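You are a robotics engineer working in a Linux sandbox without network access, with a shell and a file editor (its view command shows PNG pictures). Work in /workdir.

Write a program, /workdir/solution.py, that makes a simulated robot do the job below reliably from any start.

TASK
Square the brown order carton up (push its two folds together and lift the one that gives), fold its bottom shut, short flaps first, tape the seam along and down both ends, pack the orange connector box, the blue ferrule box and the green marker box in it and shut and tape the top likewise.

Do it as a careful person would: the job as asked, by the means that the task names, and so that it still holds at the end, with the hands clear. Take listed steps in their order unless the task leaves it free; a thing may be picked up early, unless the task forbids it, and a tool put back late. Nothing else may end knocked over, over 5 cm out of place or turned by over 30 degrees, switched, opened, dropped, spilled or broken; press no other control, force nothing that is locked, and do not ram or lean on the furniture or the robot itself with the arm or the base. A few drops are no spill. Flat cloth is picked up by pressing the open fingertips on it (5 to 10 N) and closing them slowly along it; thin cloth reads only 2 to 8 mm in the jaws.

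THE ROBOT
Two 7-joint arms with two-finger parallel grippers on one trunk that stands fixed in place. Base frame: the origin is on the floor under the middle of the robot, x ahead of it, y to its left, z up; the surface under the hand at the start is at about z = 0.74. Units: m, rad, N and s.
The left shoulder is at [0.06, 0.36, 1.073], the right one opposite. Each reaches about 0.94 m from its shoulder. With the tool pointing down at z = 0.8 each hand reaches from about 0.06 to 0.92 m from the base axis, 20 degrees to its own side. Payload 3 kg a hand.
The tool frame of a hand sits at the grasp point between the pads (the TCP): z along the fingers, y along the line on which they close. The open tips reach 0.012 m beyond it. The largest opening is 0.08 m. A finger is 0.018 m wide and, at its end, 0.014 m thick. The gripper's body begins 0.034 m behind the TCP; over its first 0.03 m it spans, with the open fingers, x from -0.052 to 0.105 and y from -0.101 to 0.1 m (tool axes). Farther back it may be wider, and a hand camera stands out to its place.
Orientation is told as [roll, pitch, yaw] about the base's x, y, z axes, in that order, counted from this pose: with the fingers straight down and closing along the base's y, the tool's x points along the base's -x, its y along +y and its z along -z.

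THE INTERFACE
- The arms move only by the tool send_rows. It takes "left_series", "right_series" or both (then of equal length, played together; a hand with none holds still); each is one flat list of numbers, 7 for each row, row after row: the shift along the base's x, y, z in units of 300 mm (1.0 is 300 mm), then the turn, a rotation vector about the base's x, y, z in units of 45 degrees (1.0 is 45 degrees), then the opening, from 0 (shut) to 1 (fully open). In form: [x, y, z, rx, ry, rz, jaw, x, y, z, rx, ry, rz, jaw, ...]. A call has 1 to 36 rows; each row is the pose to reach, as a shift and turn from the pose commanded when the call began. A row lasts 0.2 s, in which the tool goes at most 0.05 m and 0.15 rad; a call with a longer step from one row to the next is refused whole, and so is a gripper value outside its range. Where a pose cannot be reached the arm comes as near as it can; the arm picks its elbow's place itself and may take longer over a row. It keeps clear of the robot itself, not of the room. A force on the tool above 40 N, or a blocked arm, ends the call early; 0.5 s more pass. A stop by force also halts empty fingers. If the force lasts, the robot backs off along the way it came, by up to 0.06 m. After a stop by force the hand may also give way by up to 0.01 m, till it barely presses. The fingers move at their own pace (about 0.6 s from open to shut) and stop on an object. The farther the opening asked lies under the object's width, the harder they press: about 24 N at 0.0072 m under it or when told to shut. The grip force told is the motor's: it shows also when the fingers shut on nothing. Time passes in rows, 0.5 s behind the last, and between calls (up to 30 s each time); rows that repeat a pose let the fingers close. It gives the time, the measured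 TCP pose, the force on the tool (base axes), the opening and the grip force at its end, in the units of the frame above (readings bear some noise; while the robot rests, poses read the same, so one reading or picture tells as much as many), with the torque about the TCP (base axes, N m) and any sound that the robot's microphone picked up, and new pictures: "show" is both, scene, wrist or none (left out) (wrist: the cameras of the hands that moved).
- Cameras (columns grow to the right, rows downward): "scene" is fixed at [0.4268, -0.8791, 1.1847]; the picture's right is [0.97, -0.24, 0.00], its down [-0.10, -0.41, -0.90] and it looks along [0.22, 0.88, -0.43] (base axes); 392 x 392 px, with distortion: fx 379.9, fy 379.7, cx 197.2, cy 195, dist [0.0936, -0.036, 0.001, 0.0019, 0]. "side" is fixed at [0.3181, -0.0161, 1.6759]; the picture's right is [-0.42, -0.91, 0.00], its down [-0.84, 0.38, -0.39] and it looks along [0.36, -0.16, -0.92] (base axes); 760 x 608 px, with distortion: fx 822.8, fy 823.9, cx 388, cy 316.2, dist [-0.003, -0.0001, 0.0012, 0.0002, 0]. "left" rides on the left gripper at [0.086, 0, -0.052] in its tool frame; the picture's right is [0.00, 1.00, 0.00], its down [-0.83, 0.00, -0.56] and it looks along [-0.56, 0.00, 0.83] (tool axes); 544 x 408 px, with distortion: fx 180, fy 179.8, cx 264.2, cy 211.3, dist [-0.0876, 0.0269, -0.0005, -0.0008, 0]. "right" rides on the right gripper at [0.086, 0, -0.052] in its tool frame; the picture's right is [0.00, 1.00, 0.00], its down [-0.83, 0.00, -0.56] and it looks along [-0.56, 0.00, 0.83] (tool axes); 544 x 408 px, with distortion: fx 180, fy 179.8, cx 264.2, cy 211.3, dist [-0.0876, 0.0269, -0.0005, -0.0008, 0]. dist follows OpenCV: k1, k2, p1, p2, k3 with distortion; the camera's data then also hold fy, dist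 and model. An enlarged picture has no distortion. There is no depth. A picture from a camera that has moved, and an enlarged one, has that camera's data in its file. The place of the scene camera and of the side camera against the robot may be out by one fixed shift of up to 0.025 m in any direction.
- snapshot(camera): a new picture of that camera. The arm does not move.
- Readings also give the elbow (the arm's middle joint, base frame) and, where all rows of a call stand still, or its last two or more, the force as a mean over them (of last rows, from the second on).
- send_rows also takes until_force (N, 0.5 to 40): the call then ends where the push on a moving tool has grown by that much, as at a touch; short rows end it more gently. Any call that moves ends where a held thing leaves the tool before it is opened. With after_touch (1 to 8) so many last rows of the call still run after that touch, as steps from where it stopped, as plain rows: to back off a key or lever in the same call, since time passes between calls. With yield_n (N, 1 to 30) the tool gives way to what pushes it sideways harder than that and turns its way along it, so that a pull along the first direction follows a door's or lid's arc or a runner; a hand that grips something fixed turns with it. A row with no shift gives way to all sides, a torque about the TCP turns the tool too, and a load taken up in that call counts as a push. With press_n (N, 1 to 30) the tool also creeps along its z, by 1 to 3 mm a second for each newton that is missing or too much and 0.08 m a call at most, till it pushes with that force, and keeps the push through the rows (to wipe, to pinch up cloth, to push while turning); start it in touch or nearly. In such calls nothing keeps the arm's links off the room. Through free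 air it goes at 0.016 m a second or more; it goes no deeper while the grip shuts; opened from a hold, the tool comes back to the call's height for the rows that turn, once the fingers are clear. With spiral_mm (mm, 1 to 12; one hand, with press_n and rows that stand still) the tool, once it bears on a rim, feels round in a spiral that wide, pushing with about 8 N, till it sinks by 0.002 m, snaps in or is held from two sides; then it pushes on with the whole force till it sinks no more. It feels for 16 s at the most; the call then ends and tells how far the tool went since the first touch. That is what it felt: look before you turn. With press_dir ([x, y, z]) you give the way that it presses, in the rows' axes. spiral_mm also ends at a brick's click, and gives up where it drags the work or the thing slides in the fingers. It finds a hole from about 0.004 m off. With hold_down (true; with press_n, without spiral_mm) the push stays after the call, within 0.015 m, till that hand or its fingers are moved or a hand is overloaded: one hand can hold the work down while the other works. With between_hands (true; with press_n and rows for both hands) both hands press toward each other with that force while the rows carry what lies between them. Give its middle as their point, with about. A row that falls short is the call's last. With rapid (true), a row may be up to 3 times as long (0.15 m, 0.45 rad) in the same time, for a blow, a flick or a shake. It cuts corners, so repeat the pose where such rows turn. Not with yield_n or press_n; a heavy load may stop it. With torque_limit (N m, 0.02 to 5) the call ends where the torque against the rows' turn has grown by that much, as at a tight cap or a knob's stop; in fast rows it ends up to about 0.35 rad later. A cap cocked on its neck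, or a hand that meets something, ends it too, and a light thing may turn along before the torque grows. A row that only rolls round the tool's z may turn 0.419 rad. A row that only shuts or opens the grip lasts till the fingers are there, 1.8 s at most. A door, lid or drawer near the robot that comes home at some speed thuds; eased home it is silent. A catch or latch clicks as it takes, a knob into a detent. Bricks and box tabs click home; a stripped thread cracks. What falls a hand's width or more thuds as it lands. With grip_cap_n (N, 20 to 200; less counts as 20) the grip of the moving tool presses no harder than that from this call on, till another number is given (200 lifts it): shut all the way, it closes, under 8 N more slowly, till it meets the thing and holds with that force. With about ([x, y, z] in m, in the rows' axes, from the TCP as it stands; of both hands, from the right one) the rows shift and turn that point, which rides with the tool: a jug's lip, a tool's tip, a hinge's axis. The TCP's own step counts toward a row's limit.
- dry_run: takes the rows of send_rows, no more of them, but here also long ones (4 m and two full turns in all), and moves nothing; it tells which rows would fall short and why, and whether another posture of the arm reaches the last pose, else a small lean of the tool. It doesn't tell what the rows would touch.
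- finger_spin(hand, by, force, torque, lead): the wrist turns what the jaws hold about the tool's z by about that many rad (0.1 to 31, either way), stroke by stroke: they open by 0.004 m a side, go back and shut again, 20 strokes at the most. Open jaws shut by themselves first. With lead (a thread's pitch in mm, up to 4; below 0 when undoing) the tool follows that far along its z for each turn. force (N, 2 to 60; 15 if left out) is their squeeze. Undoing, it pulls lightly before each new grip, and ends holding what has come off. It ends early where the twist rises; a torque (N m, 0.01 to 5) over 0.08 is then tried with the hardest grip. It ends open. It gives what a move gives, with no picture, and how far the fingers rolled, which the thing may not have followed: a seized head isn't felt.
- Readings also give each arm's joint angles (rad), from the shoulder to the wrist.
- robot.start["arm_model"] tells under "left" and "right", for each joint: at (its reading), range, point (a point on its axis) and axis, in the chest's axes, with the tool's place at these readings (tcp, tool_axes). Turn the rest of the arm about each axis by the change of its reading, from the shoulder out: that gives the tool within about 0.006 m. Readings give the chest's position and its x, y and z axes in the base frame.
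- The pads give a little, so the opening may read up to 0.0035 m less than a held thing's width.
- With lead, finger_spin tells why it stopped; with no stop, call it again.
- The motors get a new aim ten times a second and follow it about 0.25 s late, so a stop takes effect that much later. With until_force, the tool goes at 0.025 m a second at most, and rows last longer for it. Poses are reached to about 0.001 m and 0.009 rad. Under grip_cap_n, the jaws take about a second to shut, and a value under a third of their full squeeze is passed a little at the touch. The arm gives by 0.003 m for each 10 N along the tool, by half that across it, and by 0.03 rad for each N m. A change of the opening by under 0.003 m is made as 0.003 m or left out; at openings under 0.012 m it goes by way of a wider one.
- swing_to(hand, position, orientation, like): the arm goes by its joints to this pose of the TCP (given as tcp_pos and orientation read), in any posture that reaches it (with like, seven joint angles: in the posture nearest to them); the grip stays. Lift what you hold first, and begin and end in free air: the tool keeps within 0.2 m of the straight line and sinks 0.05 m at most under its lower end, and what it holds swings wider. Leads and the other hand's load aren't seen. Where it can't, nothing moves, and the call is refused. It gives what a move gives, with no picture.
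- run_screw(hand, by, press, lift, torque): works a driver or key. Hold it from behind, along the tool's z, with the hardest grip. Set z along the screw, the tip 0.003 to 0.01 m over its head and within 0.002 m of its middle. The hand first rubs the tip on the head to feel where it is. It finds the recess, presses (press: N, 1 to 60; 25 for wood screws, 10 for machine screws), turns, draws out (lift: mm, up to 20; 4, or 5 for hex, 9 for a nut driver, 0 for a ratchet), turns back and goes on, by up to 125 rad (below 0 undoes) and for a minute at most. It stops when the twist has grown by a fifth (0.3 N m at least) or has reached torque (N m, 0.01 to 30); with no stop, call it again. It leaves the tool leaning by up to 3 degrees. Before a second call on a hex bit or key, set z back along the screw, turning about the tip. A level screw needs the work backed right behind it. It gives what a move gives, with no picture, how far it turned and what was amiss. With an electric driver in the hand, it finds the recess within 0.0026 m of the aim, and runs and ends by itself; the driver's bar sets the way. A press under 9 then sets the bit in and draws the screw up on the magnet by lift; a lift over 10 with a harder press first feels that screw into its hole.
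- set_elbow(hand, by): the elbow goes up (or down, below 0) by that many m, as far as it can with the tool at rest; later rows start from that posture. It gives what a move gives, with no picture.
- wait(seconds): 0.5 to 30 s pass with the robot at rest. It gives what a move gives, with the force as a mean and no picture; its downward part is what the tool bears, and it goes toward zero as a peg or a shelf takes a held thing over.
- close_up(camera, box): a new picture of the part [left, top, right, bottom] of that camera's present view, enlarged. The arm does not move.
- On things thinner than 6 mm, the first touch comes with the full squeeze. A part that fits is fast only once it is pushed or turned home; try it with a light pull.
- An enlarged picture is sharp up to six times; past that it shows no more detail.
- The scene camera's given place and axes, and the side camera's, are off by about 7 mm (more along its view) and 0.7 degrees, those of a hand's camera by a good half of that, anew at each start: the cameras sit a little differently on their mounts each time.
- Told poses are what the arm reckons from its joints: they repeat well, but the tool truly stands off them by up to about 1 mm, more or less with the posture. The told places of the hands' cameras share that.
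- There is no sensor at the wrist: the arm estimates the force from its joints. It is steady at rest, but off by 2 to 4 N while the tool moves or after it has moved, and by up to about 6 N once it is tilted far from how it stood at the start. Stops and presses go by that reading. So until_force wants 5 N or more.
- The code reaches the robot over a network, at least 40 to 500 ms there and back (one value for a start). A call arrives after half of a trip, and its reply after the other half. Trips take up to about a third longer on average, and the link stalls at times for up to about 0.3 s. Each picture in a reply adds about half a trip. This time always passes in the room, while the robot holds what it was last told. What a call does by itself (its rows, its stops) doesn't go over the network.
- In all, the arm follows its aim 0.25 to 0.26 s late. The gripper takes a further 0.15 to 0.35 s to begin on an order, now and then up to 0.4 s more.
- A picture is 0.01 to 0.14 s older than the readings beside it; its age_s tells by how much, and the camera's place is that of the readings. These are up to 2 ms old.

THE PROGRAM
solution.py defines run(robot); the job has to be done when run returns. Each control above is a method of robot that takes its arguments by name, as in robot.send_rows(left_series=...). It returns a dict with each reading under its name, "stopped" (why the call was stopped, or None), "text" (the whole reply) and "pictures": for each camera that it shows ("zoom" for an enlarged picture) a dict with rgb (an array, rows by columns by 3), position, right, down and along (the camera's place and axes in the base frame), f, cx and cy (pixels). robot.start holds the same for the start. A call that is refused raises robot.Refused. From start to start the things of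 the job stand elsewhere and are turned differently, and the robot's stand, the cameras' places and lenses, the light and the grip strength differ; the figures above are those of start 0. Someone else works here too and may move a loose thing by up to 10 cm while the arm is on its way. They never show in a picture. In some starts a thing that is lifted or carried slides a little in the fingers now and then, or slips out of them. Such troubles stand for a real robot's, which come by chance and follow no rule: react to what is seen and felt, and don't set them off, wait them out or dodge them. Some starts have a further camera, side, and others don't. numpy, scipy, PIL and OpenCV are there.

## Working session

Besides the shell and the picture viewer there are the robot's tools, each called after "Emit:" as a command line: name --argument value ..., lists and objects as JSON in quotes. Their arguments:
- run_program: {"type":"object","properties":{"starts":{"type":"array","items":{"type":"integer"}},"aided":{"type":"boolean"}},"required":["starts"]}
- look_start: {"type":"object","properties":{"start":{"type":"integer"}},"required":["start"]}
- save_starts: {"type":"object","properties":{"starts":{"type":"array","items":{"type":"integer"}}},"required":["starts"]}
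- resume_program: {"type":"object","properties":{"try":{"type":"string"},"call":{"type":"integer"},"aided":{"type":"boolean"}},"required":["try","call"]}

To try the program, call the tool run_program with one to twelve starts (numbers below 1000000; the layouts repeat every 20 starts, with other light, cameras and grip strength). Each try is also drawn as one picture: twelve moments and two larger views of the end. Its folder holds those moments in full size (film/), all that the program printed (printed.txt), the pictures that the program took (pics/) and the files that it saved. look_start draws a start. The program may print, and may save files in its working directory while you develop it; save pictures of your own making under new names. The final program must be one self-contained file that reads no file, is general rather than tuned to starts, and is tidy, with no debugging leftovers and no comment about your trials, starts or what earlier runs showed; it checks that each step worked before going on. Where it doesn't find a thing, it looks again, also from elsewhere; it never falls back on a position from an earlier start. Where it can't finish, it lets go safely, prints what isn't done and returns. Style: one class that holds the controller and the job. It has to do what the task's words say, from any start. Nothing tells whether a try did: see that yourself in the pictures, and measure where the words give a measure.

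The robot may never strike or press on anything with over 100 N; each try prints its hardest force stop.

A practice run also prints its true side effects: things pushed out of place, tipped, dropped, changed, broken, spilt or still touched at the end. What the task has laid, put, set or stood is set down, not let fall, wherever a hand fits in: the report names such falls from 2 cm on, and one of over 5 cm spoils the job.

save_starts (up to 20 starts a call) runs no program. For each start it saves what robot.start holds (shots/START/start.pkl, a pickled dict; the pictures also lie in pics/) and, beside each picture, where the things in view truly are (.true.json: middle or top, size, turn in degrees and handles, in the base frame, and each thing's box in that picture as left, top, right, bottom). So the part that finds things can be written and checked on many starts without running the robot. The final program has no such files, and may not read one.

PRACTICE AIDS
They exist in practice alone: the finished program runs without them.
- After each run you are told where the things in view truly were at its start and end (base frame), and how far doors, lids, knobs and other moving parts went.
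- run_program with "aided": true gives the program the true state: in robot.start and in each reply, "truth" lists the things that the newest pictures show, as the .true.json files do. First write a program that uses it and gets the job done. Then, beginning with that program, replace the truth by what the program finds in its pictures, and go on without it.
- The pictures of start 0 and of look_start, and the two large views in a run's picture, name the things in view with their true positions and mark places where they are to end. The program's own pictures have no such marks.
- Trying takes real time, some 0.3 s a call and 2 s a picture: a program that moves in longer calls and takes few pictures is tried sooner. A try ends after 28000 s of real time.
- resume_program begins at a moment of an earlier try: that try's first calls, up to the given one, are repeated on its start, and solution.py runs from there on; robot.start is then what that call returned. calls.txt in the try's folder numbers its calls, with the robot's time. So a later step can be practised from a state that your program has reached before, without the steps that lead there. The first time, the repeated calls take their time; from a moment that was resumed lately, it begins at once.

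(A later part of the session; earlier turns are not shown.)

```bash
cd /workdir; cat > summ.py <<'E'
import json,pickle,glob,numpy as np
for s in range(20):
    d=pickle.load(open(f'shots/{s}/start.pkl','rb'))
    th={}
    for f in glob.glob(f'shots/{s}/pics/*.true.json'):
        for t in json.load(open(f))['things']: th[t['name']]=t
    print('==',s,list(d['pictures']),'L',d['left_tcp_pos'],d['left_orientation'],'R',d['right_tcp_pos'],d['right_orientation'],d['chest position'], 'scene',d['pictures']['scene']['position'],d['pictures']['scene']['rgb'].shape)
    for n,t in th.items():
        if 'moves' in t: continue
        print('   ',n,{k:v for k,v in t.items() if k not in('name','box')})
E
python3 summ.py; pip list 2>/dev/null; python3 -c "import cv2,scipy;print(cv2.__version__,scipy.__version__)"; python3 -c "import mujoco"; which gcc g++
```

```text
== 0 ['scene', 'right', 'left', 'side'] L [0.5503, 0.2135, 1.0261] [-0.002, 0.0, 0.003] R [0.5049, -0.3471, 0.9773] [0.0, 0.0, -0.002] [-0.0002, -0.0001, 1.0728] scene [ 0.4268 -0.8791  1.1847] (392, 392, 3)
    brown order carton {'centre': [0.609, -0.175, 0.742], 'size': [0.22, 0.101, 0.004], 'yaw': -64.0, 'tilt': 0, 'foot_top_z': [0.74, 0.743]}
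    orange connector box {'centre': [0.516, 0.024, 0.76], 'size': [0.09, 0.052, 0.04], 'yaw': -54.0, 'tilt': 0, 'foot_top_z': [0.74, 0.78]}
    brown order carton inside {'top': [0.569, -0.194, 0.823], 'size': [0.208, 0.148], 'yaw': -64.0}
    blue ferrule box {'centre': [0.56, 0.158, 0.758], 'size': [0.08, 0.05, 0.036], 'yaw': -9.0, 'tilt': 0, 'foot_top_z': [0.74, 0.776]}
    green marker box {'centre': [0.681, 0.165, 0.756], 'size': [0.1, 0.048, 0.032], 'yaw': 85.0, 'tilt': 0, 'foot_top_z': [0.74, 0.772]}
    blue tape gun {'centre': [0.522, -0.616, 0.769], 'size': [0.307, 0.125, 0.058], 'yaw': 23.0, 'tilt': 0, 'foot_top_z': [0.74, 0.798], 'handles': [[0.443, -0.668, 0.769]]}
== 1 ['scene', 'right', 'left', 'side'] L [0.4073, 0.0531, 1.0808] [0.0, 0.0, 0.002] R [0.4581, -0.2962, 1.0741] [0.0, 0.0, 0.0] [-0.0002, -0.0, 1.0729] scene [ 0.1052 -0.9435  1.2116] (392, 392, 3)
    brown order carton {'centre': [0.449, -0.208, 0.742], 'size': [0.22, 0.101, 0.004], 'yaw': -78.0, 'tilt': 0, 'foot_top_z': [0.74, 0.743]}
    orange connector box {'centre': [0.398, -0.019, 0.76], 'size': [0.09, 0.052, 0.04], 'yaw': -126.0, 'tilt': 0, 'foot_top_z': [0.74, 0.78]}
    brown order carton inside {'top': [0.406, -0.218, 0.823], 'size': [0.208, 0.148], 'yaw': -78.0}
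    blue ferrule box {'centre': [0.451, 0.182, 0.758], 'size': [0.08, 0.05, 0.036], 'yaw': -149.0, 'tilt': 0, 'foot_top_z': [0.74, 0.776]}
    green marker box {'centre': [0.678, 0.03, 0.756], 'size': [0.1, 0.048, 0.032], 'yaw': 113.0, 'tilt': 0, 'foot_top_z': [0.74, 0.772]}
== 2 ['scene', 'right', 'left', 'side'] L [0.559, 0.1813, 0.9857] [0.0, 0.0, 0.0] R [0.4847, -0.2759, 0.9864] [0.0, 0.0, 0.0] [0.0, -0.0001, 1.0729] scene [-0.0559 -0.7373  1.0749] (392, 392, 3)
    brown order carton {'centre': [0.401, -0.098, 0.742], 'size': [0.22, 0.101, 0.004], 'yaw': -76.0, 'tilt': 0, 'foot_top_z': [0.74, 0.743]}
    orange connector box {'centre': [0.33, 0.131, 0.76], 'size': [0.09, 0.052, 0.04], 'yaw': 107.0, 'tilt': 0, 'foot_top_z': [0.74, 0.78]}
    brown order carton inside {'top': [0.358, -0.108, 0.823], 'size': [0.208, 0.148], 'yaw': -76.0}
    blue ferrule box {'centre': [0.473, 0.15, 0.758], 'size': [0.08, 0.05, 0.036], 'yaw': -56.0, 'tilt': 0, 'foot_top_z': [0.74, 0.776]}
    green marker box {'centre': [0.671, 0.145, 0.756], 'size': [0.1, 0.048, 0.032], 'yaw': -22.0, 'tilt': 0, 'foot_top_z': [0.74, 0.772]}
    blue tape gun {'centre': [0.545, -0.531, 0.769], 'size': [0.307, 0.125, 0.058], 'yaw': 33.0, 'tilt': 0, 'foot_top_z': [0.74, 0.798], 'handles': [[0.476, -0.596, 0.769]]}
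== 3 ['scene', 'right', 'left', 'side'] L [0.4641, 0.2929, 1.0669] [-0.002, 0.0, 0.002] R [0.5908, -0.1911, 1.0783] [0.0, 0.0, 0.002] [0.0, 0.0, 1.0731] scene [0.0909 0.0395 1.7031] (392, 392, 3)
    brown order carton {'centre': [0.379, -0.024, 0.742], 'size': [0.22, 0.101, 0.004], 'yaw': -72.0, 'tilt': 0, 'foot_top_z': [0.74, 0.743]}
    orange connector box {'centre': [0.366, 0.286, 0.76], 'size': [0.09, 0.052, 0.04], 'yaw': -137.0, 'tilt': 0, 'foot_top_z': [0.74, 0.78]}
    brown order carton inside {'top': [0.336, -0.038, 0.823], 'size': [0.208, 0.148], 'yaw': -72.0}
    blue ferrule box {'centre': [0.354, 0.166, 0.758], 'size': [0.08, 0.05, 0.036], 'yaw': -137.0, 'tilt': 0, 'foot_top_z': [0.74, 0.776]}
    green marker box {'centre': [0.596, 0.235, 0.756], 'size': [0.1, 0.048, 0.032], 'yaw': 120.0, 'tilt': 0, 'foot_top_z': [0.74, 0.772]}
    carton leaflet {'centre': [0.786, -0.177, 0.873], 'size': [0.42, 0.193, 0.265], 'yaw': -101.0, 'tilt': 0, 'foot_top_z': [0.74, 1.005]}
    blue tape gun {'centre': [0.45, -0.421, 0.769], 'size': [0.307, 0.125, 0.058], 'yaw': 5.0, 'tilt': 0, 'foot_top_z': [0.74, 0.798], 'handles': [[0.359, -0.447, 0.769]]}
== 4 ['scene', 'right', 'left', 'side'] L [0.4788, 0.075, 1.0114] [0.0, 0.0, 0.0] R [0.5419, -0.3519, 1.03] [0.0, 0.0, 0.0] [0.0, 0.0, 1.0729] scene [ 0.275  -0.8878  1.1025] (392, 392, 3)
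    brown order carton {'centre': [0.61, -0.179, 0.742], 'size': [0.22, 0.101, 0.004], 'yaw': -79.0, 'tilt': 0, 'foot_top_z': [0.74, 0.743]}
    orange connector box {'centre': [0.464, 0.026, 0.76], 'size': [0.09, 0.052, 0.04], 'yaw': 154.0, 'tilt': 0, 'foot_top_z': [0.74, 0.78]}
    brown order carton inside {'top': [0.567, -0.188, 0.823], 'size': [0.208, 0.148], 'yaw': -79.0}
    blue ferrule box {'centre': [0.75, 0.095, 0.758], 'size': [0.08, 0.05, 0.036], 'yaw': 93.0, 'tilt': 0, 'foot_top_z': [0.74, 0.776]}
    green marker box {'centre': [0.61, 0.067, 0.756], 'size': [0.1, 0.048, 0.032], 'yaw': -43.0, 'tilt': 0, 'foot_top_z': [0.74, 0.772]}
    blue tape gun {'centre': [0.593, -0.562, 0.769], 'size': [0.307, 0.125, 0.058], 'yaw': 22.0, 'tilt': 0, 'foot_top_z': [0.74, 0.798], 'handles': [[0.513, -0.613, 0.769]]}
== 5 ['scene', 'right', 'left', 'side'] L [0.5777, 0.2122, 1.0219] [0.0, 0.0, 0.0] R [0.6454, -0.2267, 0.9778] [0.0, 0.0, 0.0] [-0.0001, 0.0, 1.0731] scene [0.2922 0.7035 1.0657] (392, 392, 3)
    brown order carton {'centre': [0.556, -0.112, 0.742], 'size': [0.22, 0.101, 0.004], 'yaw': -116.0, 'tilt': 0, 'foot_top_z': [0.74, 0.743]}
    orange connector box {'centre': [0.453, 0.244, 0.76], 'size': [0.09, 0.052, 0.04], 'yaw': -92.0, 'tilt': 0, 'foot_top_z': [0.74, 0.78]}
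    brown order carton inside {'top': [0.516, -0.093, 0.823], 'size': [0.208, 0.148], 'yaw': -116.0}
    blue ferrule box {'centre': [0.388, 0.043, 0.758], 'size': [0.08, 0.05, 0.036], 'yaw': 10.0, 'tilt': 0, 'foot_top_z': [0.74, 0.776]}
    green marker box {'centre': [0.578, 0.152, 0.756], 'size': [0.1, 0.048, 0.032], 'yaw': 123.0, 'tilt': 0, 'foot_top_z': [0.74, 0.772]}
    blue tape gun {'centre': [0.615, -0.449, 0.769], 'size': [0.307, 0.125, 0.058], 'yaw': 12.0, 'tilt': 0, 'foot_top_z': [0.74, 0.798], 'handles': [[0.528, -0.485, 0.769]]}
    carton leaflet {'centre': [0.921, -0.108, 0.873], 'size': [0.42, 0.193, 0.265], 'yaw': -92.0, 'tilt': 0, 'foot_top_z': [0.74, 1.005]}
== 6 ['scene', 'right', 'left', 'side'] L [0.601, 0.2974, 0.9957] [0.0, 0.0, 0.002] R [0.6671, -0.1803, 1.0659] [0.002, -0.002, 0.0] [-0.0001, 0.0, 1.0732] scene [0.4124 0.1136 1.764 ] (392, 392, 3)
    brown order carton {'centre': [0.505, -0.017, 0.742], 'size': [0.22, 0.101, 0.004], 'yaw': -87.0, 'tilt': 0, 'foot_top_z': [0.74, 0.743]}
    orange connector box {'centre': [0.522, 0.329, 0.76], 'size': [0.09, 0.052, 0.04], 'yaw': -110.0, 'tilt': 0, 'foot_top_z': [0.74, 0.78]}
    brown order carton inside {'top': [0.461, -0.019, 0.823], 'size': [0.208, 0.148], 'yaw': -87.0}
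    blue ferrule box {'centre': [0.697, 0.145, 0.758], 'size': [0.08, 0.05, 0.036], 'yaw': -54.0, 'tilt': 0, 'foot_top_z': [0.74, 0.776]}
    green marker box {'centre': [0.494, 0.196, 0.756], 'size': [0.1, 0.048, 0.032], 'yaw': -126.0, 'tilt': 0, 'foot_top_z': [0.74, 0.772]}
    blue tape gun {'centre': [0.585, -0.375, 0.769], 'size': [0.307, 0.125, 0.058], 'yaw': 28.0, 'tilt': 0, 'foot_top_z': [0.74, 0.798], 'handles': [[0.511, -0.435, 0.769]]}
    carton leaflet {'centre': [0.925, -0.11, 0.873], 'size': [0.42, 0.193, 0.265], 'yaw': -93.0, 'tilt': 0, 'foot_top_z': [0.74, 1.005]}
== 7 ['scene', 'right', 'left', 'side'] L [0.6007, 0.2468, 1.0779] [0.0, 0.002, 0.002] R [0.4661, -0.2668, 0.9878] [0.0, 0.002, 0.002] [-0.0, 0.0001, 1.073] scene [0.3497 1.0668 1.1738] (392, 392, 3)
    brown order carton {'centre': [0.477, -0.124, 0.742], 'size': [0.22, 0.101, 0.004], 'yaw': -57.0, 'tilt': 0, 'foot_top_z': [0.74, 0.743]}
    orange connector box {'centre': [0.606, 0.073, 0.76], 'size': [0.09, 0.052, 0.04], 'yaw': -15.0, 'tilt': 0, 'foot_top_z': [0.74, 0.78]}
    brown order carton inside {'top': [0.439, -0.148, 0.823], 'size': [0.208, 0.148], 'yaw': -57.0}
    blue ferrule box {'centre': [0.514, 0.267, 0.758], 'size': [0.08, 0.05, 0.036], 'yaw': 14.0, 'tilt': 0, 'foot_top_z': [0.74, 0.776]}
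    green marker box {'centre': [0.65, 0.224, 0.756], 'size': [0.1, 0.048, 0.032], 'yaw': 77.0, 'tilt': 0, 'foot_top_z': [0.74, 0.772]}
    blue tape gun {'centre': [0.634, -0.523, 0.769], 'size': [0.307, 0.125, 0.058], 'yaw': 1.0, 'tilt': 0, 'foot_top_z': [0.74, 0.798], 'handles': [[0.54, -0.542, 0.769]]}
== 8 ['scene', 'right', 'left', 'side'] L [0.5816, 0.2408, 1.0642] [0.0, 0.0, 0.0] R [0.5133, -0.3304, 1.0714] [0.0, 0.0, 0.002] [0.0001, -0.0002, 1.0729] scene [0.3226 0.6446 1.198 ] (392, 392, 3)
    brown order carton {'centre': [0.527, -0.145, 0.742], 'size': [0.22, 0.101, 0.004], 'yaw': -107.0, 'tilt': 0, 'foot_top_z': [0.74, 0.743]}
    orange connector box {'centre': [0.487, 0.18, 0.76], 'size': [0.09, 0.052, 0.04], 'yaw': -32.0, 'tilt': 0, 'foot_top_z': [0.74, 0.78]}
    brown order carton inside {'top': [0.485, -0.131, 0.823], 'size': [0.208, 0.148], 'yaw': -107.0}
    blue ferrule box {'centre': [0.554, 0.081, 0.758], 'size': [0.08, 0.05, 0.036], 'yaw': -3.0, 'tilt': 0, 'foot_top_z': [0.74, 0.776]}
    green marker box {'centre': [0.687, 0.091, 0.756], 'size': [0.1, 0.048, 0.032], 'yaw': -10.0, 'tilt': 0, 'foot_top_z': [0.74, 0.772]}
    blue tape gun {'centre': [0.611, -0.54, 0.769], 'size': [0.307, 0.125, 0.058], 'yaw': 22.0, 'tilt': 0, 'foot_top_z': [0.74, 0.798], 'handles': [[0.531, -0.591, 0.769]]}
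== 9 ['scene', 'right', 'left', 'side'] L [0.4082, 0.0439, 1.0708] [0.0, 0.0, 0.0] R [0.5146, -0.3951, 1.0048] [0.0, 0.0, -0.002] [-0.0001, 0.0, 1.073] scene [ 0.1967 -0.9424  1.1108] (392, 392, 3)
    brown order carton {'centre': [0.442, -0.21, 0.742], 'size': [0.22, 0.101, 0.004], 'yaw': -63.0, 'tilt': 0, 'foot_top_z': [0.74, 0.743]}
    orange connector box {'centre': [0.319, 0.001, 0.76], 'size': [0.09, 0.052, 0.04], 'yaw': 57.0, 'tilt': 0, 'foot_top_z': [0.74, 0.78]}
    brown order carton inside {'top': [0.402, -0.23, 0.823], 'size': [0.208, 0.148], 'yaw': -63.0}
    blue ferrule box {'centre': [0.42, -0.011, 0.758], 'size': [0.08, 0.05, 0.036], 'yaw': 67.0, 'tilt': 0, 'foot_top_z': [0.74, 0.776]}
    green marker box {'centre': [0.567, 0.019, 0.756], 'size': [0.1, 0.048, 0.032], 'yaw': 128.0, 'tilt': 0, 'foot_top_z': [0.74, 0.772]}
    blue tape gun {'centre': [0.439, -0.593, 0.769], 'size': [0.307, 0.125, 0.058], 'yaw': 17.0, 'tilt': 0, 'foot_top_z': [0.74, 0.798], 'handles': [[0.354, -0.637, 0.769]]}
    carton leaflet {'centre': [0.777, -0.247, 0.873], 'size': [0.42, 0.193, 0.265], 'yaw': -83.0, 'tilt': 0, 'foot_top_z': [0.74, 1.005]}
== 10 ['scene', 'right', 'left', 'side'] L [0.594, 0.1631, 0.9925] [0.0, -0.002, 0.0] R [0.4918, -0.2492, 1.0463] [0.0, 0.002, 0.0] [0.0001, -0.0002, 1.0728] scene [ 0.1395 -0.7741  1.0721] (392, 392, 3)
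    brown order carton {'centre': [0.425, -0.161, 0.742], 'size': [0.22, 0.101, 0.004], 'yaw': 8.0, 'tilt': 0, 'foot_top_z': [0.74, 0.743]}
    orange connector box {'centre': [0.448, 0.199, 0.76], 'size': [0.09, 0.052, 0.04], 'yaw': 109.0, 'tilt': 0, 'foot_top_z': [0.74, 0.78]}
    brown order carton inside {'top': [0.431, -0.205, 0.823], 'size': [0.208, 0.148], 'yaw': 8.0}
    blue ferrule box {'centre': [0.418, 0.071, 0.758], 'size': [0.08, 0.05, 0.036], 'yaw': -64.0, 'tilt': 0, 'foot_top_z': [0.74, 0.776]}
    green marker box {'centre': [0.62, 0.143, 0.756], 'size': [0.1, 0.048, 0.032], 'yaw': -21.0, 'tilt': 0, 'foot_top_z': [0.74, 0.772]}
    carton leaflet {'centre': [0.857, -0.126, 0.873], 'size': [0.42, 0.193, 0.265], 'yaw': -85.0, 'tilt': 0, 'foot_top_z': [0.74, 1.005]}
== 11 ['scene', 'right', 'left', 'side'] L [0.5311, 0.1167, 1.0216] [0.0, 0.0, 0.0] R [0.5387, -0.324, 1.0708] [0.0, 0.0, 0.0] [-0.0001, 0.0, 1.0731] scene [ 0.2858 -0.053   1.7149] (392, 392, 3)
    brown order carton {'centre': [0.415, -0.168, 0.742], 'size': [0.22, 0.101, 0.004], 'yaw': -93.0, 'tilt': 0, 'foot_top_z': [0.74, 0.743]}
    orange connector box {'centre': [0.448, 0.033, 0.76], 'size': [0.09, 0.052, 0.04], 'yaw': 50.0, 'tilt': 0, 'foot_top_z': [0.74, 0.78]}
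    brown order carton inside {'top': [0.371, -0.165, 0.823], 'size': [0.208, 0.148], 'yaw': -93.0}
    blue ferrule box {'centre': [0.587, 0.016, 0.758], 'size': [0.08, 0.05, 0.036], 'yaw': -14.0, 'tilt': 0, 'foot_top_z': [0.74, 0.776]}
    green marker box {'centre': [0.337, 0.065, 0.756], 'size': [0.1, 0.048, 0.032], 'yaw': -82.0, 'tilt': 0, 'foot_top_z': [0.74, 0.772]}
    blue tape gun {'centre': [0.612, -0.598, 0.769], 'size': [0.307, 0.125, 0.058], 'yaw': 36.0, 'tilt': 0, 'foot_top_z': [0.74, 0.798], 'handles': [[0.546, -0.667, 0.769]]}
== 12 ['scene', 'right', 'left', 'side'] L [0.6045, 0.1548, 1.0521] [0.0, 0.0, 0.0] R [0.5231, -0.3448, 1.0267] [0.0, 0.0, 0.0] [0.0001, 0.0, 1.073] scene [ 0.1874 -0.8087  1.0619] (392, 392, 3)
    brown order carton {'centre': [0.53, -0.122, 0.742], 'size': [0.22, 0.101, 0.004], 'yaw': -87.0, 'tilt': 0, 'foot_top_z': [0.74, 0.743]}
    orange connector box {'centre': [0.429, 0.093, 0.76], 'size': [0.09, 0.052, 0.04], 'yaw': -53.0, 'tilt': 0, 'foot_top_z': [0.74, 0.78]}
    brown order carton inside {'top': [0.485, -0.124, 0.823], 'size': [0.208, 0.148], 'yaw': -87.0}
    blue ferrule box {'centre': [0.574, 0.065, 0.758], 'size': [0.08, 0.05, 0.036], 'yaw': -179.0, 'tilt': 0, 'foot_top_z': [0.74, 0.776]}
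    green marker box {'centre': [0.735, 0.05, 0.756], 'size': [0.1, 0.048, 0.032], 'yaw': -55.0, 'tilt': 0, 'foot_top_z': [0.74, 0.772]}
    blue tape gun {'centre': [0.562, -0.501, 0.769], 'size': [0.307, 0.125, 0.058], 'yaw': 18.0, 'tilt': 0, 'foot_top_z': [0.74, 0.798], 'handles': [[0.478, -0.546, 0.769]]}
== 13 ['scene', 'right', 'left', 'side'] L [0.5669, 0.4045, 1.0779] [0.0, 0.0, 0.0] R [0.6493, -0.1041, 1.0449] [0.002, 0.0, -0.002] [0.0001, 0.0001, 1.0729] scene [0.1058 0.7381 1.1899] (392, 392, 3)
    brown order carton {'centre': [0.485, -0.055, 0.742], 'size': [0.22, 0.101, 0.004], 'yaw': -119.0, 'tilt': 0, 'foot_top_z': [0.74, 0.743]}
    orange connector box {'centre': [0.301, 0.18, 0.76], 'size': [0.09, 0.052, 0.04], 'yaw': -148.0, 'tilt': 0, 'foot_top_z': [0.74, 0.78]}
    brown order carton inside {'top': [0.446, -0.034, 0.823], 'size': [0.208, 0.148], 'yaw': -119.0}
    blue ferrule box {'centre': [0.347, 0.306, 0.758], 'size': [0.08, 0.05, 0.036], 'yaw': -150.0, 'tilt': 0, 'foot_top_z': [0.74, 0.776]}
    green marker box {'centre': [0.533, 0.243, 0.756], 'size': [0.1, 0.048, 0.032], 'yaw': -112.0, 'tilt': 0, 'foot_top_z': [0.74, 0.772]}
    carton leaflet {'centre': [0.823, -0.071, 0.873], 'size': [0.42, 0.193, 0.265], 'yaw': -95.0, 'tilt': 0, 'foot_top_z': [0.74, 1.005]}
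    blue tape gun {'centre': [0.499, -0.414, 0.769], 'size': [0.307, 0.125, 0.058], 'yaw': 7.0, 'tilt': 0, 'foot_top_z': [0.74, 0.798], 'handles': [[0.408, -0.442, 0.769]]}
== 14 ['scene', 'right', 'left', 'side'] L [0.6011, 0.1701, 1.0489] [0.0, 0.0, 0.0] R [0.4179, -0.3058, 1.0027] [0.0, 0.0, 0.001] [0.0001, 0.0001, 1.073] scene [0.2304 0.5627 1.1762] (392, 392, 3)
    brown order carton {'centre': [0.567, -0.196, 0.742], 'size': [0.22, 0.101, 0.004], 'yaw': -134.0, 'tilt': 0, 'foot_top_z': [0.74, 0.743]}
    orange connector box {'centre': [0.608, 0.02, 0.76], 'size': [0.09, 0.052, 0.04], 'yaw': -108.0, 'tilt': 0, 'foot_top_z': [0.74, 0.78]}
    brown order carton inside {'top': [0.535, -0.165, 0.823], 'size': [0.208, 0.148], 'yaw': -134.0}
    blue ferrule box {'centre': [0.426, 0.015, 0.758], 'size': [0.08, 0.05, 0.036], 'yaw': 54.0, 'tilt': 0, 'foot_top_z': [0.74, 0.776]}
    green marker box {'centre': [0.624, 0.167, 0.756], 'size': [0.1, 0.048, 0.032], 'yaw': -179.0, 'tilt': 0, 'foot_top_z': [0.74, 0.772]}
    blue tape gun {'centre': [0.576, -0.559, 0.769], 'size': [0.307, 0.125, 0.058], 'yaw': -12.0, 'tilt': 0, 'foot_top_z': [0.74, 0.798], 'handles': [[0.481, -0.556, 0.769]]}
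== 15 ['scene', 'right', 'left', 'side'] L [0.5214, 0.2862, 1.0398] [0.0, 0.0, 0.002] R [0.5449, -0.1474, 0.9848] [0.001, 0.0, 0.0] [0.0001, -0.0001, 1.073] scene [ 0.065  -0.6468  1.2149] (392, 392, 3)
    brown order carton {'centre': [0.52, -0.05, 0.742], 'size': [0.22, 0.101, 0.004], 'yaw': -90.0, 'tilt': 0, 'foot_top_z': [0.74, 0.743]}
    orange connector box {'centre': [0.411, 0.201, 0.76], 'size': [0.09, 0.052, 0.04], 'yaw': 65.0, 'tilt': 0, 'foot_top_z': [0.74, 0.78]}
    brown order carton inside {'top': [0.475, -0.05, 0.823], 'size': [0.208, 0.148], 'yaw': -90.0}
    blue ferrule box {'centre': [0.586, 0.218, 0.758], 'size': [0.08, 0.05, 0.036], 'yaw': 89.0, 'tilt': 0, 'foot_top_z': [0.74, 0.776]}
    green marker box {'centre': [0.705, 0.113, 0.756], 'size': [0.1, 0.048, 0.032], 'yaw': 21.0, 'tilt': 0, 'foot_top_z': [0.74, 0.772]}
== 16 ['scene', 'right', 'left', 'side'] L [0.6619, 0.1871, 1.0815] [0.0, 0.0, 0.0] R [0.5206, -0.3553, 0.9925] [0.0, 0.0, 0.0] [-0.0, -0.0001, 1.073] scene [0.1802 0.6148 1.1793] (392, 392, 3)
    brown order carton {'centre': [0.484, -0.185, 0.742], 'size': [0.22, 0.101, 0.004], 'yaw': -108.0, 'tilt': 0, 'foot_top_z': [0.74, 0.743]}
    orange connector box {'centre': [0.308, 0.077, 0.76], 'size': [0.09, 0.052, 0.04], 'yaw': -113.0, 'tilt': 0, 'foot_top_z': [0.74, 0.78]}
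    brown order carton inside {'top': [0.442, -0.172, 0.823], 'size': [0.208, 0.148], 'yaw': -108.0}
    blue ferrule box {'centre': [0.615, 0.023, 0.758], 'size': [0.08, 0.05, 0.036], 'yaw': 81.0, 'tilt': 0, 'foot_top_z': [0.74, 0.776]}
    green marker box {'centre': [0.472, 0.118, 0.756], 'size': [0.1, 0.048, 0.032], 'yaw': 180.0, 'tilt': 0, 'foot_top_z': [0.74, 0.772]}
    carton leaflet {'centre': [0.799, -0.28, 0.873], 'size': [0.42, 0.193, 0.265], 'yaw': -90.0, 'tilt': 0, 'foot_top_z': [0.74, 1.005]}
    blue tape gun {'centre': [0.424, -0.616, 0.769], 'size': [0.307, 0.125, 0.058], 'yaw': 10.0, 'tilt': 0, 'foot_top_z': [0.74, 0.798], 'handles': [[0.335, -0.649, 0.769]]}
== 17 ['scene', 'right', 'left', 'side'] L [0.613, 0.2573, 1.0629] [0.0, 0.0, 0.0] R [0.481, -0.224, 1.056] [0.0, 0.0, 0.002] [0.0, 0.0001, 1.0731] scene [0.1015 0.6673 1.1613] (392, 392, 3)
    brown order carton {'centre': [0.394, -0.118, 0.742], 'size': [0.22, 0.101, 0.004], 'yaw': -100.0, 'tilt': 0, 'foot_top_z': [0.74, 0.743]}
    orange connector box {'centre': [0.446, 0.136, 0.76], 'size': [0.09, 0.052, 0.04], 'yaw': -171.0, 'tilt': 0, 'foot_top_z': [0.74, 0.78]}
    brown order carton inside {'top': [0.351, -0.11, 0.823], 'size': [0.208, 0.148], 'yaw': -100.0}
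    blue ferrule box {'centre': [0.326, 0.223, 0.758], 'size': [0.08, 0.05, 0.036], 'yaw': 141.0, 'tilt': 0, 'foot_top_z': [0.74, 0.776]}
    green marker box {'centre': [0.649, 0.158, 0.756], 'size': [0.1, 0.048, 0.032], 'yaw': 18.0, 'tilt': 0, 'foot_top_z': [0.74, 0.772]}
    carton leaflet {'centre': [0.723, -0.205, 0.873], 'size': [0.42, 0.193, 0.265], 'yaw': -90.0, 'tilt': 0, 'foot_top_z': [0.74, 1.005]}
    blue tape gun {'centre': [0.454, -0.494, 0.769], 'size': [0.307, 0.125, 0.058], 'yaw': -1.0, 'tilt': 0, 'foot_top_z': [0.74, 0.798], 'handles': [[0.36, -0.51, 0.769]]}
== 18 ['scene', 'right', 'left', 'side'] L [0.5394, 0.148, 1.0825] [0.0, 0.0, 0.002] R [0.4461, -0.3278, 1.0454] [0.0, 0.0, 0.0] [-0.0001, -0.0001, 1.0729] scene [ 0.103  -0.7542  1.2082] (392, 392, 3)
    brown order carton {'centre': [0.549, -0.192, 0.742], 'size': [0.22, 0.101, 0.004], 'yaw': -91.0, 'tilt': 0, 'foot_top_z': [0.74, 0.743]}
    orange connector box {'centre': [0.489, 0.146, 0.76], 'size': [0.09, 0.052, 0.04], 'yaw': 115.0, 'tilt': 0, 'foot_top_z': [0.74, 0.78]}
    brown order carton inside {'top': [0.504, -0.191, 0.823], 'size': [0.208, 0.148], 'yaw': -91.0}
    blue ferrule box {'centre': [0.344, 0.098, 0.758], 'size': [0.08, 0.05, 0.036], 'yaw': -116.0, 'tilt': 0, 'foot_top_z': [0.74, 0.776]}
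    green marker box {'centre': [0.592, 0.098, 0.756], 'size': [0.1, 0.048, 0.032], 'yaw': -107.0, 'tilt': 0, 'foot_top_z': [0.74, 0.772]}
== 19 ['scene', 'right', 'left', 'side'] L [0.429, 0.2929, 1.0343] [0.0, 0.0, 0.0] R [0.5089, -0.1077, 1.0621] [0.0, 0.0, 0.0] [-0.0001, -0.0002, 1.0731] scene [0.4114 0.2023 1.7182] (392, 392, 3)
    orange connector box {'centre': [0.404, 0.239, 0.76], 'size': [0.09, 0.052, 0.04], 'yaw': 95.0, 'tilt': 0, 'foot_top_z': [0.74, 0.78]}
    brown order carton inside {'top': [0.409, -0.012, 0.823], 'size': [0.208, 0.148], 'yaw': -10.0}
    blue ferrule box {'centre': [0.719, 0.178, 0.758], 'size': [0.08, 0.05, 0.036], 'yaw': -4.0, 'tilt': 0, 'foot_top_z': [0.74, 0.776]}
    green marker box {'centre': [0.567, 0.216, 0.756], 'size': [0.1, 0.048, 0.032], 'yaw': 36.0, 'tilt': 0, 'foot_top_z': [0.74, 0.772]}
    blue tape gun {'centre': [0.507, -0.33, 0.769], 'size': [0.307, 0.125, 0.058], 'yaw': 30.0, 'tilt': 0, 'foot_top_z': [0.74, 0.798], 'handles': [[0.434, -0.392, 0.769]]}
4.12.0 1.16.1which: no gcc in (/usr/local/sbin:/usr/local/bin:/usr/sbin:/usr/bin:/sbin:/bin)
which: no g++ in (/usr/local/sbin:/usr/local/bin:/usr/sbin:/usr/bin:/sbin:/bin)
```

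```bash
cd /workdir; cat > mont.py <<'E'
import pickle,cv2,numpy as np,sys
def mont(ims,cols,w,h):
    rows=(len(ims)+cols-1)//cols
    M=np.zeros((rows*h,cols*w,3),np.uint8)
    for i,(n,im) in enumerate(ims):
        sc=min(w/im.shape[1],h/im.shape[0])
        r=cv2.resize(im,None,fx=sc,fy=sc,interpolation=cv2.INTER_AREA if sc<1 else cv2.INTER_CUBIC)[:h,:w]
        cv2.putText(r,str(n),(4,16),0,0.55,(255,255,0),2)
        M[i//cols*h:i//cols*h+r.shape[0],i%cols*w:i%cols*w+r.shape[1]]=r
    return M
if __name__=='__main__':
    D=[pickle.load(open(f'shots/{s}/start.pkl','rb')) for s in range(20)]
    for cam in ['scene','side']:
        ims=[(s,d['pictures'][cam]['rgb']) for s,d in enumerate(D) if cam in d['pictures']]
        cv2.imwrite(f'm_{cam}.png',mont(ims,5,390,340)[:,:,::-1])
E
python3 mont.py
```

```text
(no output)
```

View /workdir/m_scene.png

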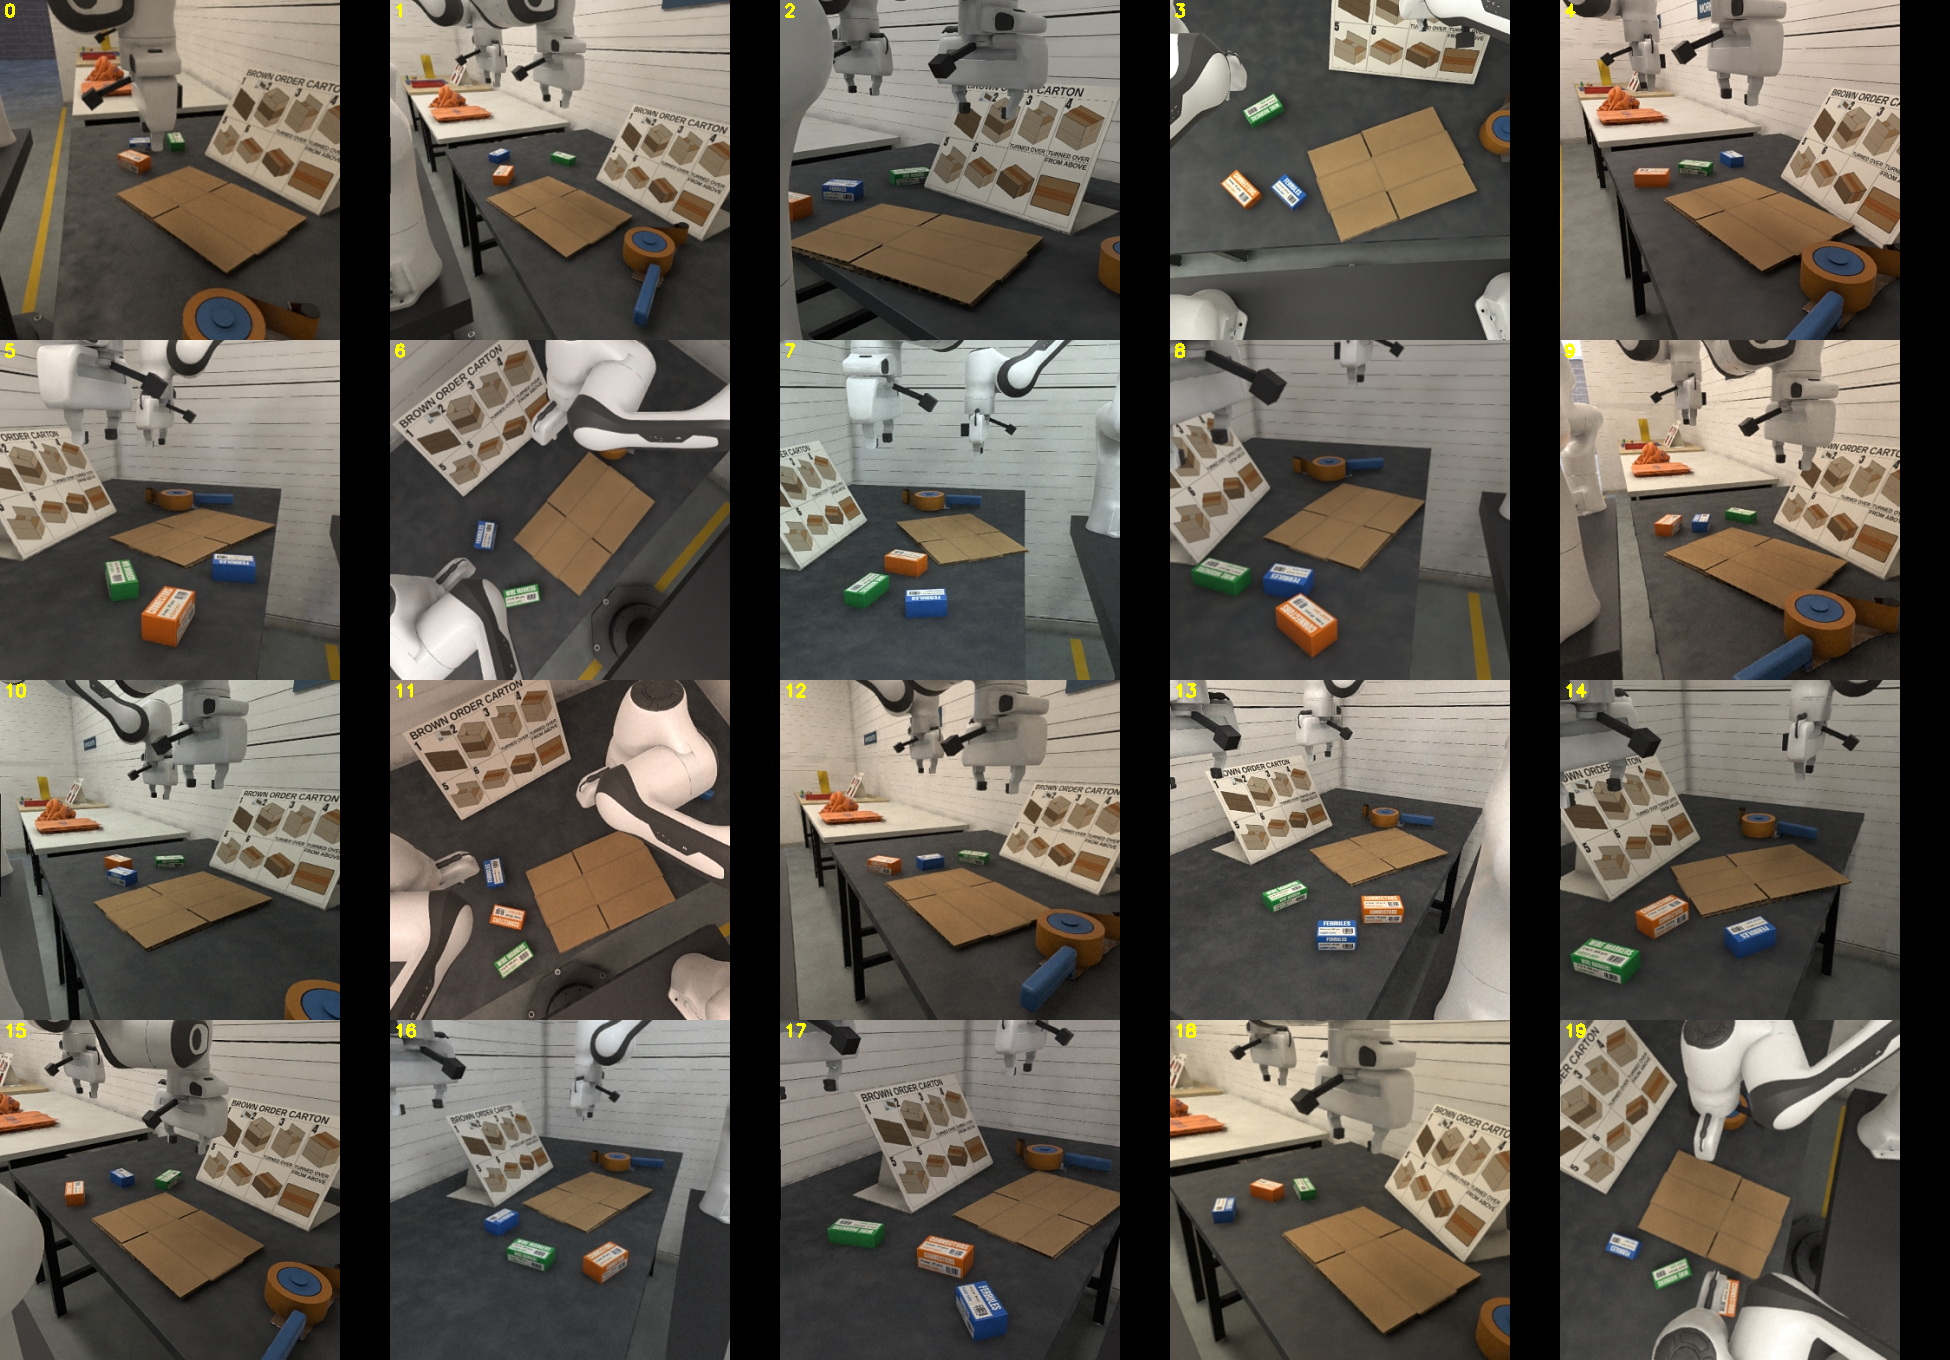

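View /workdir/m_side.png

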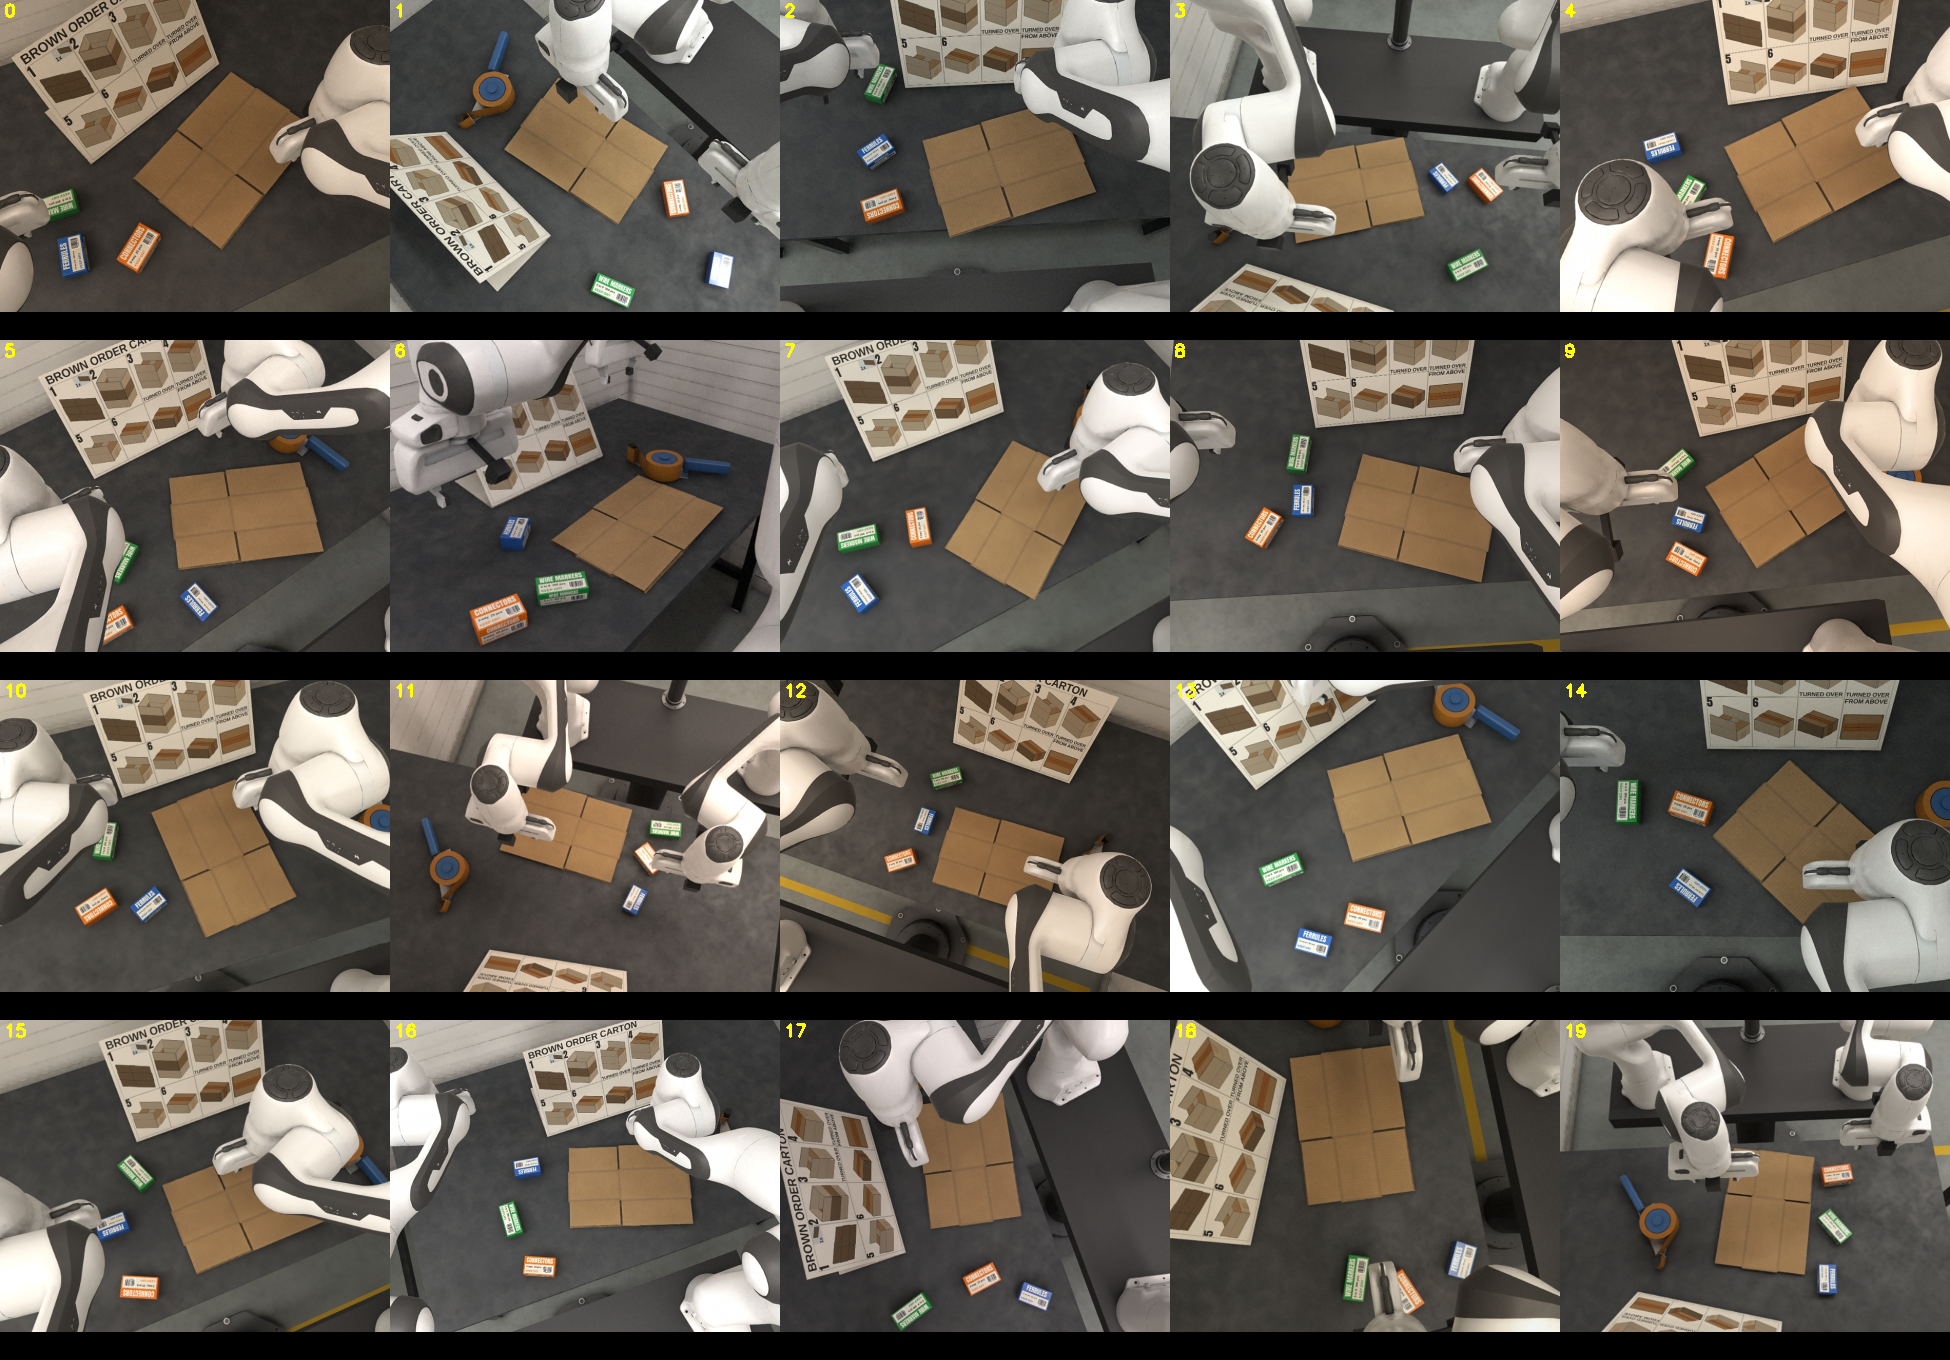

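```bash
cd /workdir; cat > solution.py <<'E'
import numpy as np, cv2, json
def sv(n,p): cv2.imwrite(n+'.png',p['rgb'][:,:,::-1])
def run(robot):
    print(robot.start['truth'])
    print([m for m in dir(robot) if not m.startswith('_')])
    r=robot.close_up(camera='side',box=[220,40,570,330]); sv('leaf',r['pictures']['zoom']); print(r['text']); print({k:v for k,v in r['pictures']['zoom'].items() if k!='rgb'})
    r=robot.close_up(camera='side',box=[220,150,400,300]); sv('leaf1',r['pictures']['zoom'])
    r=robot.close_up(camera='side',box=[380,100,560,250]); sv('leaf2',r['pictures']['zoom'])
    r=robot.close_up(camera='scene',box=[150,130,290,200]); sv('gun',r['pictures']['zoom'])
E
```

```text
(no output)
```

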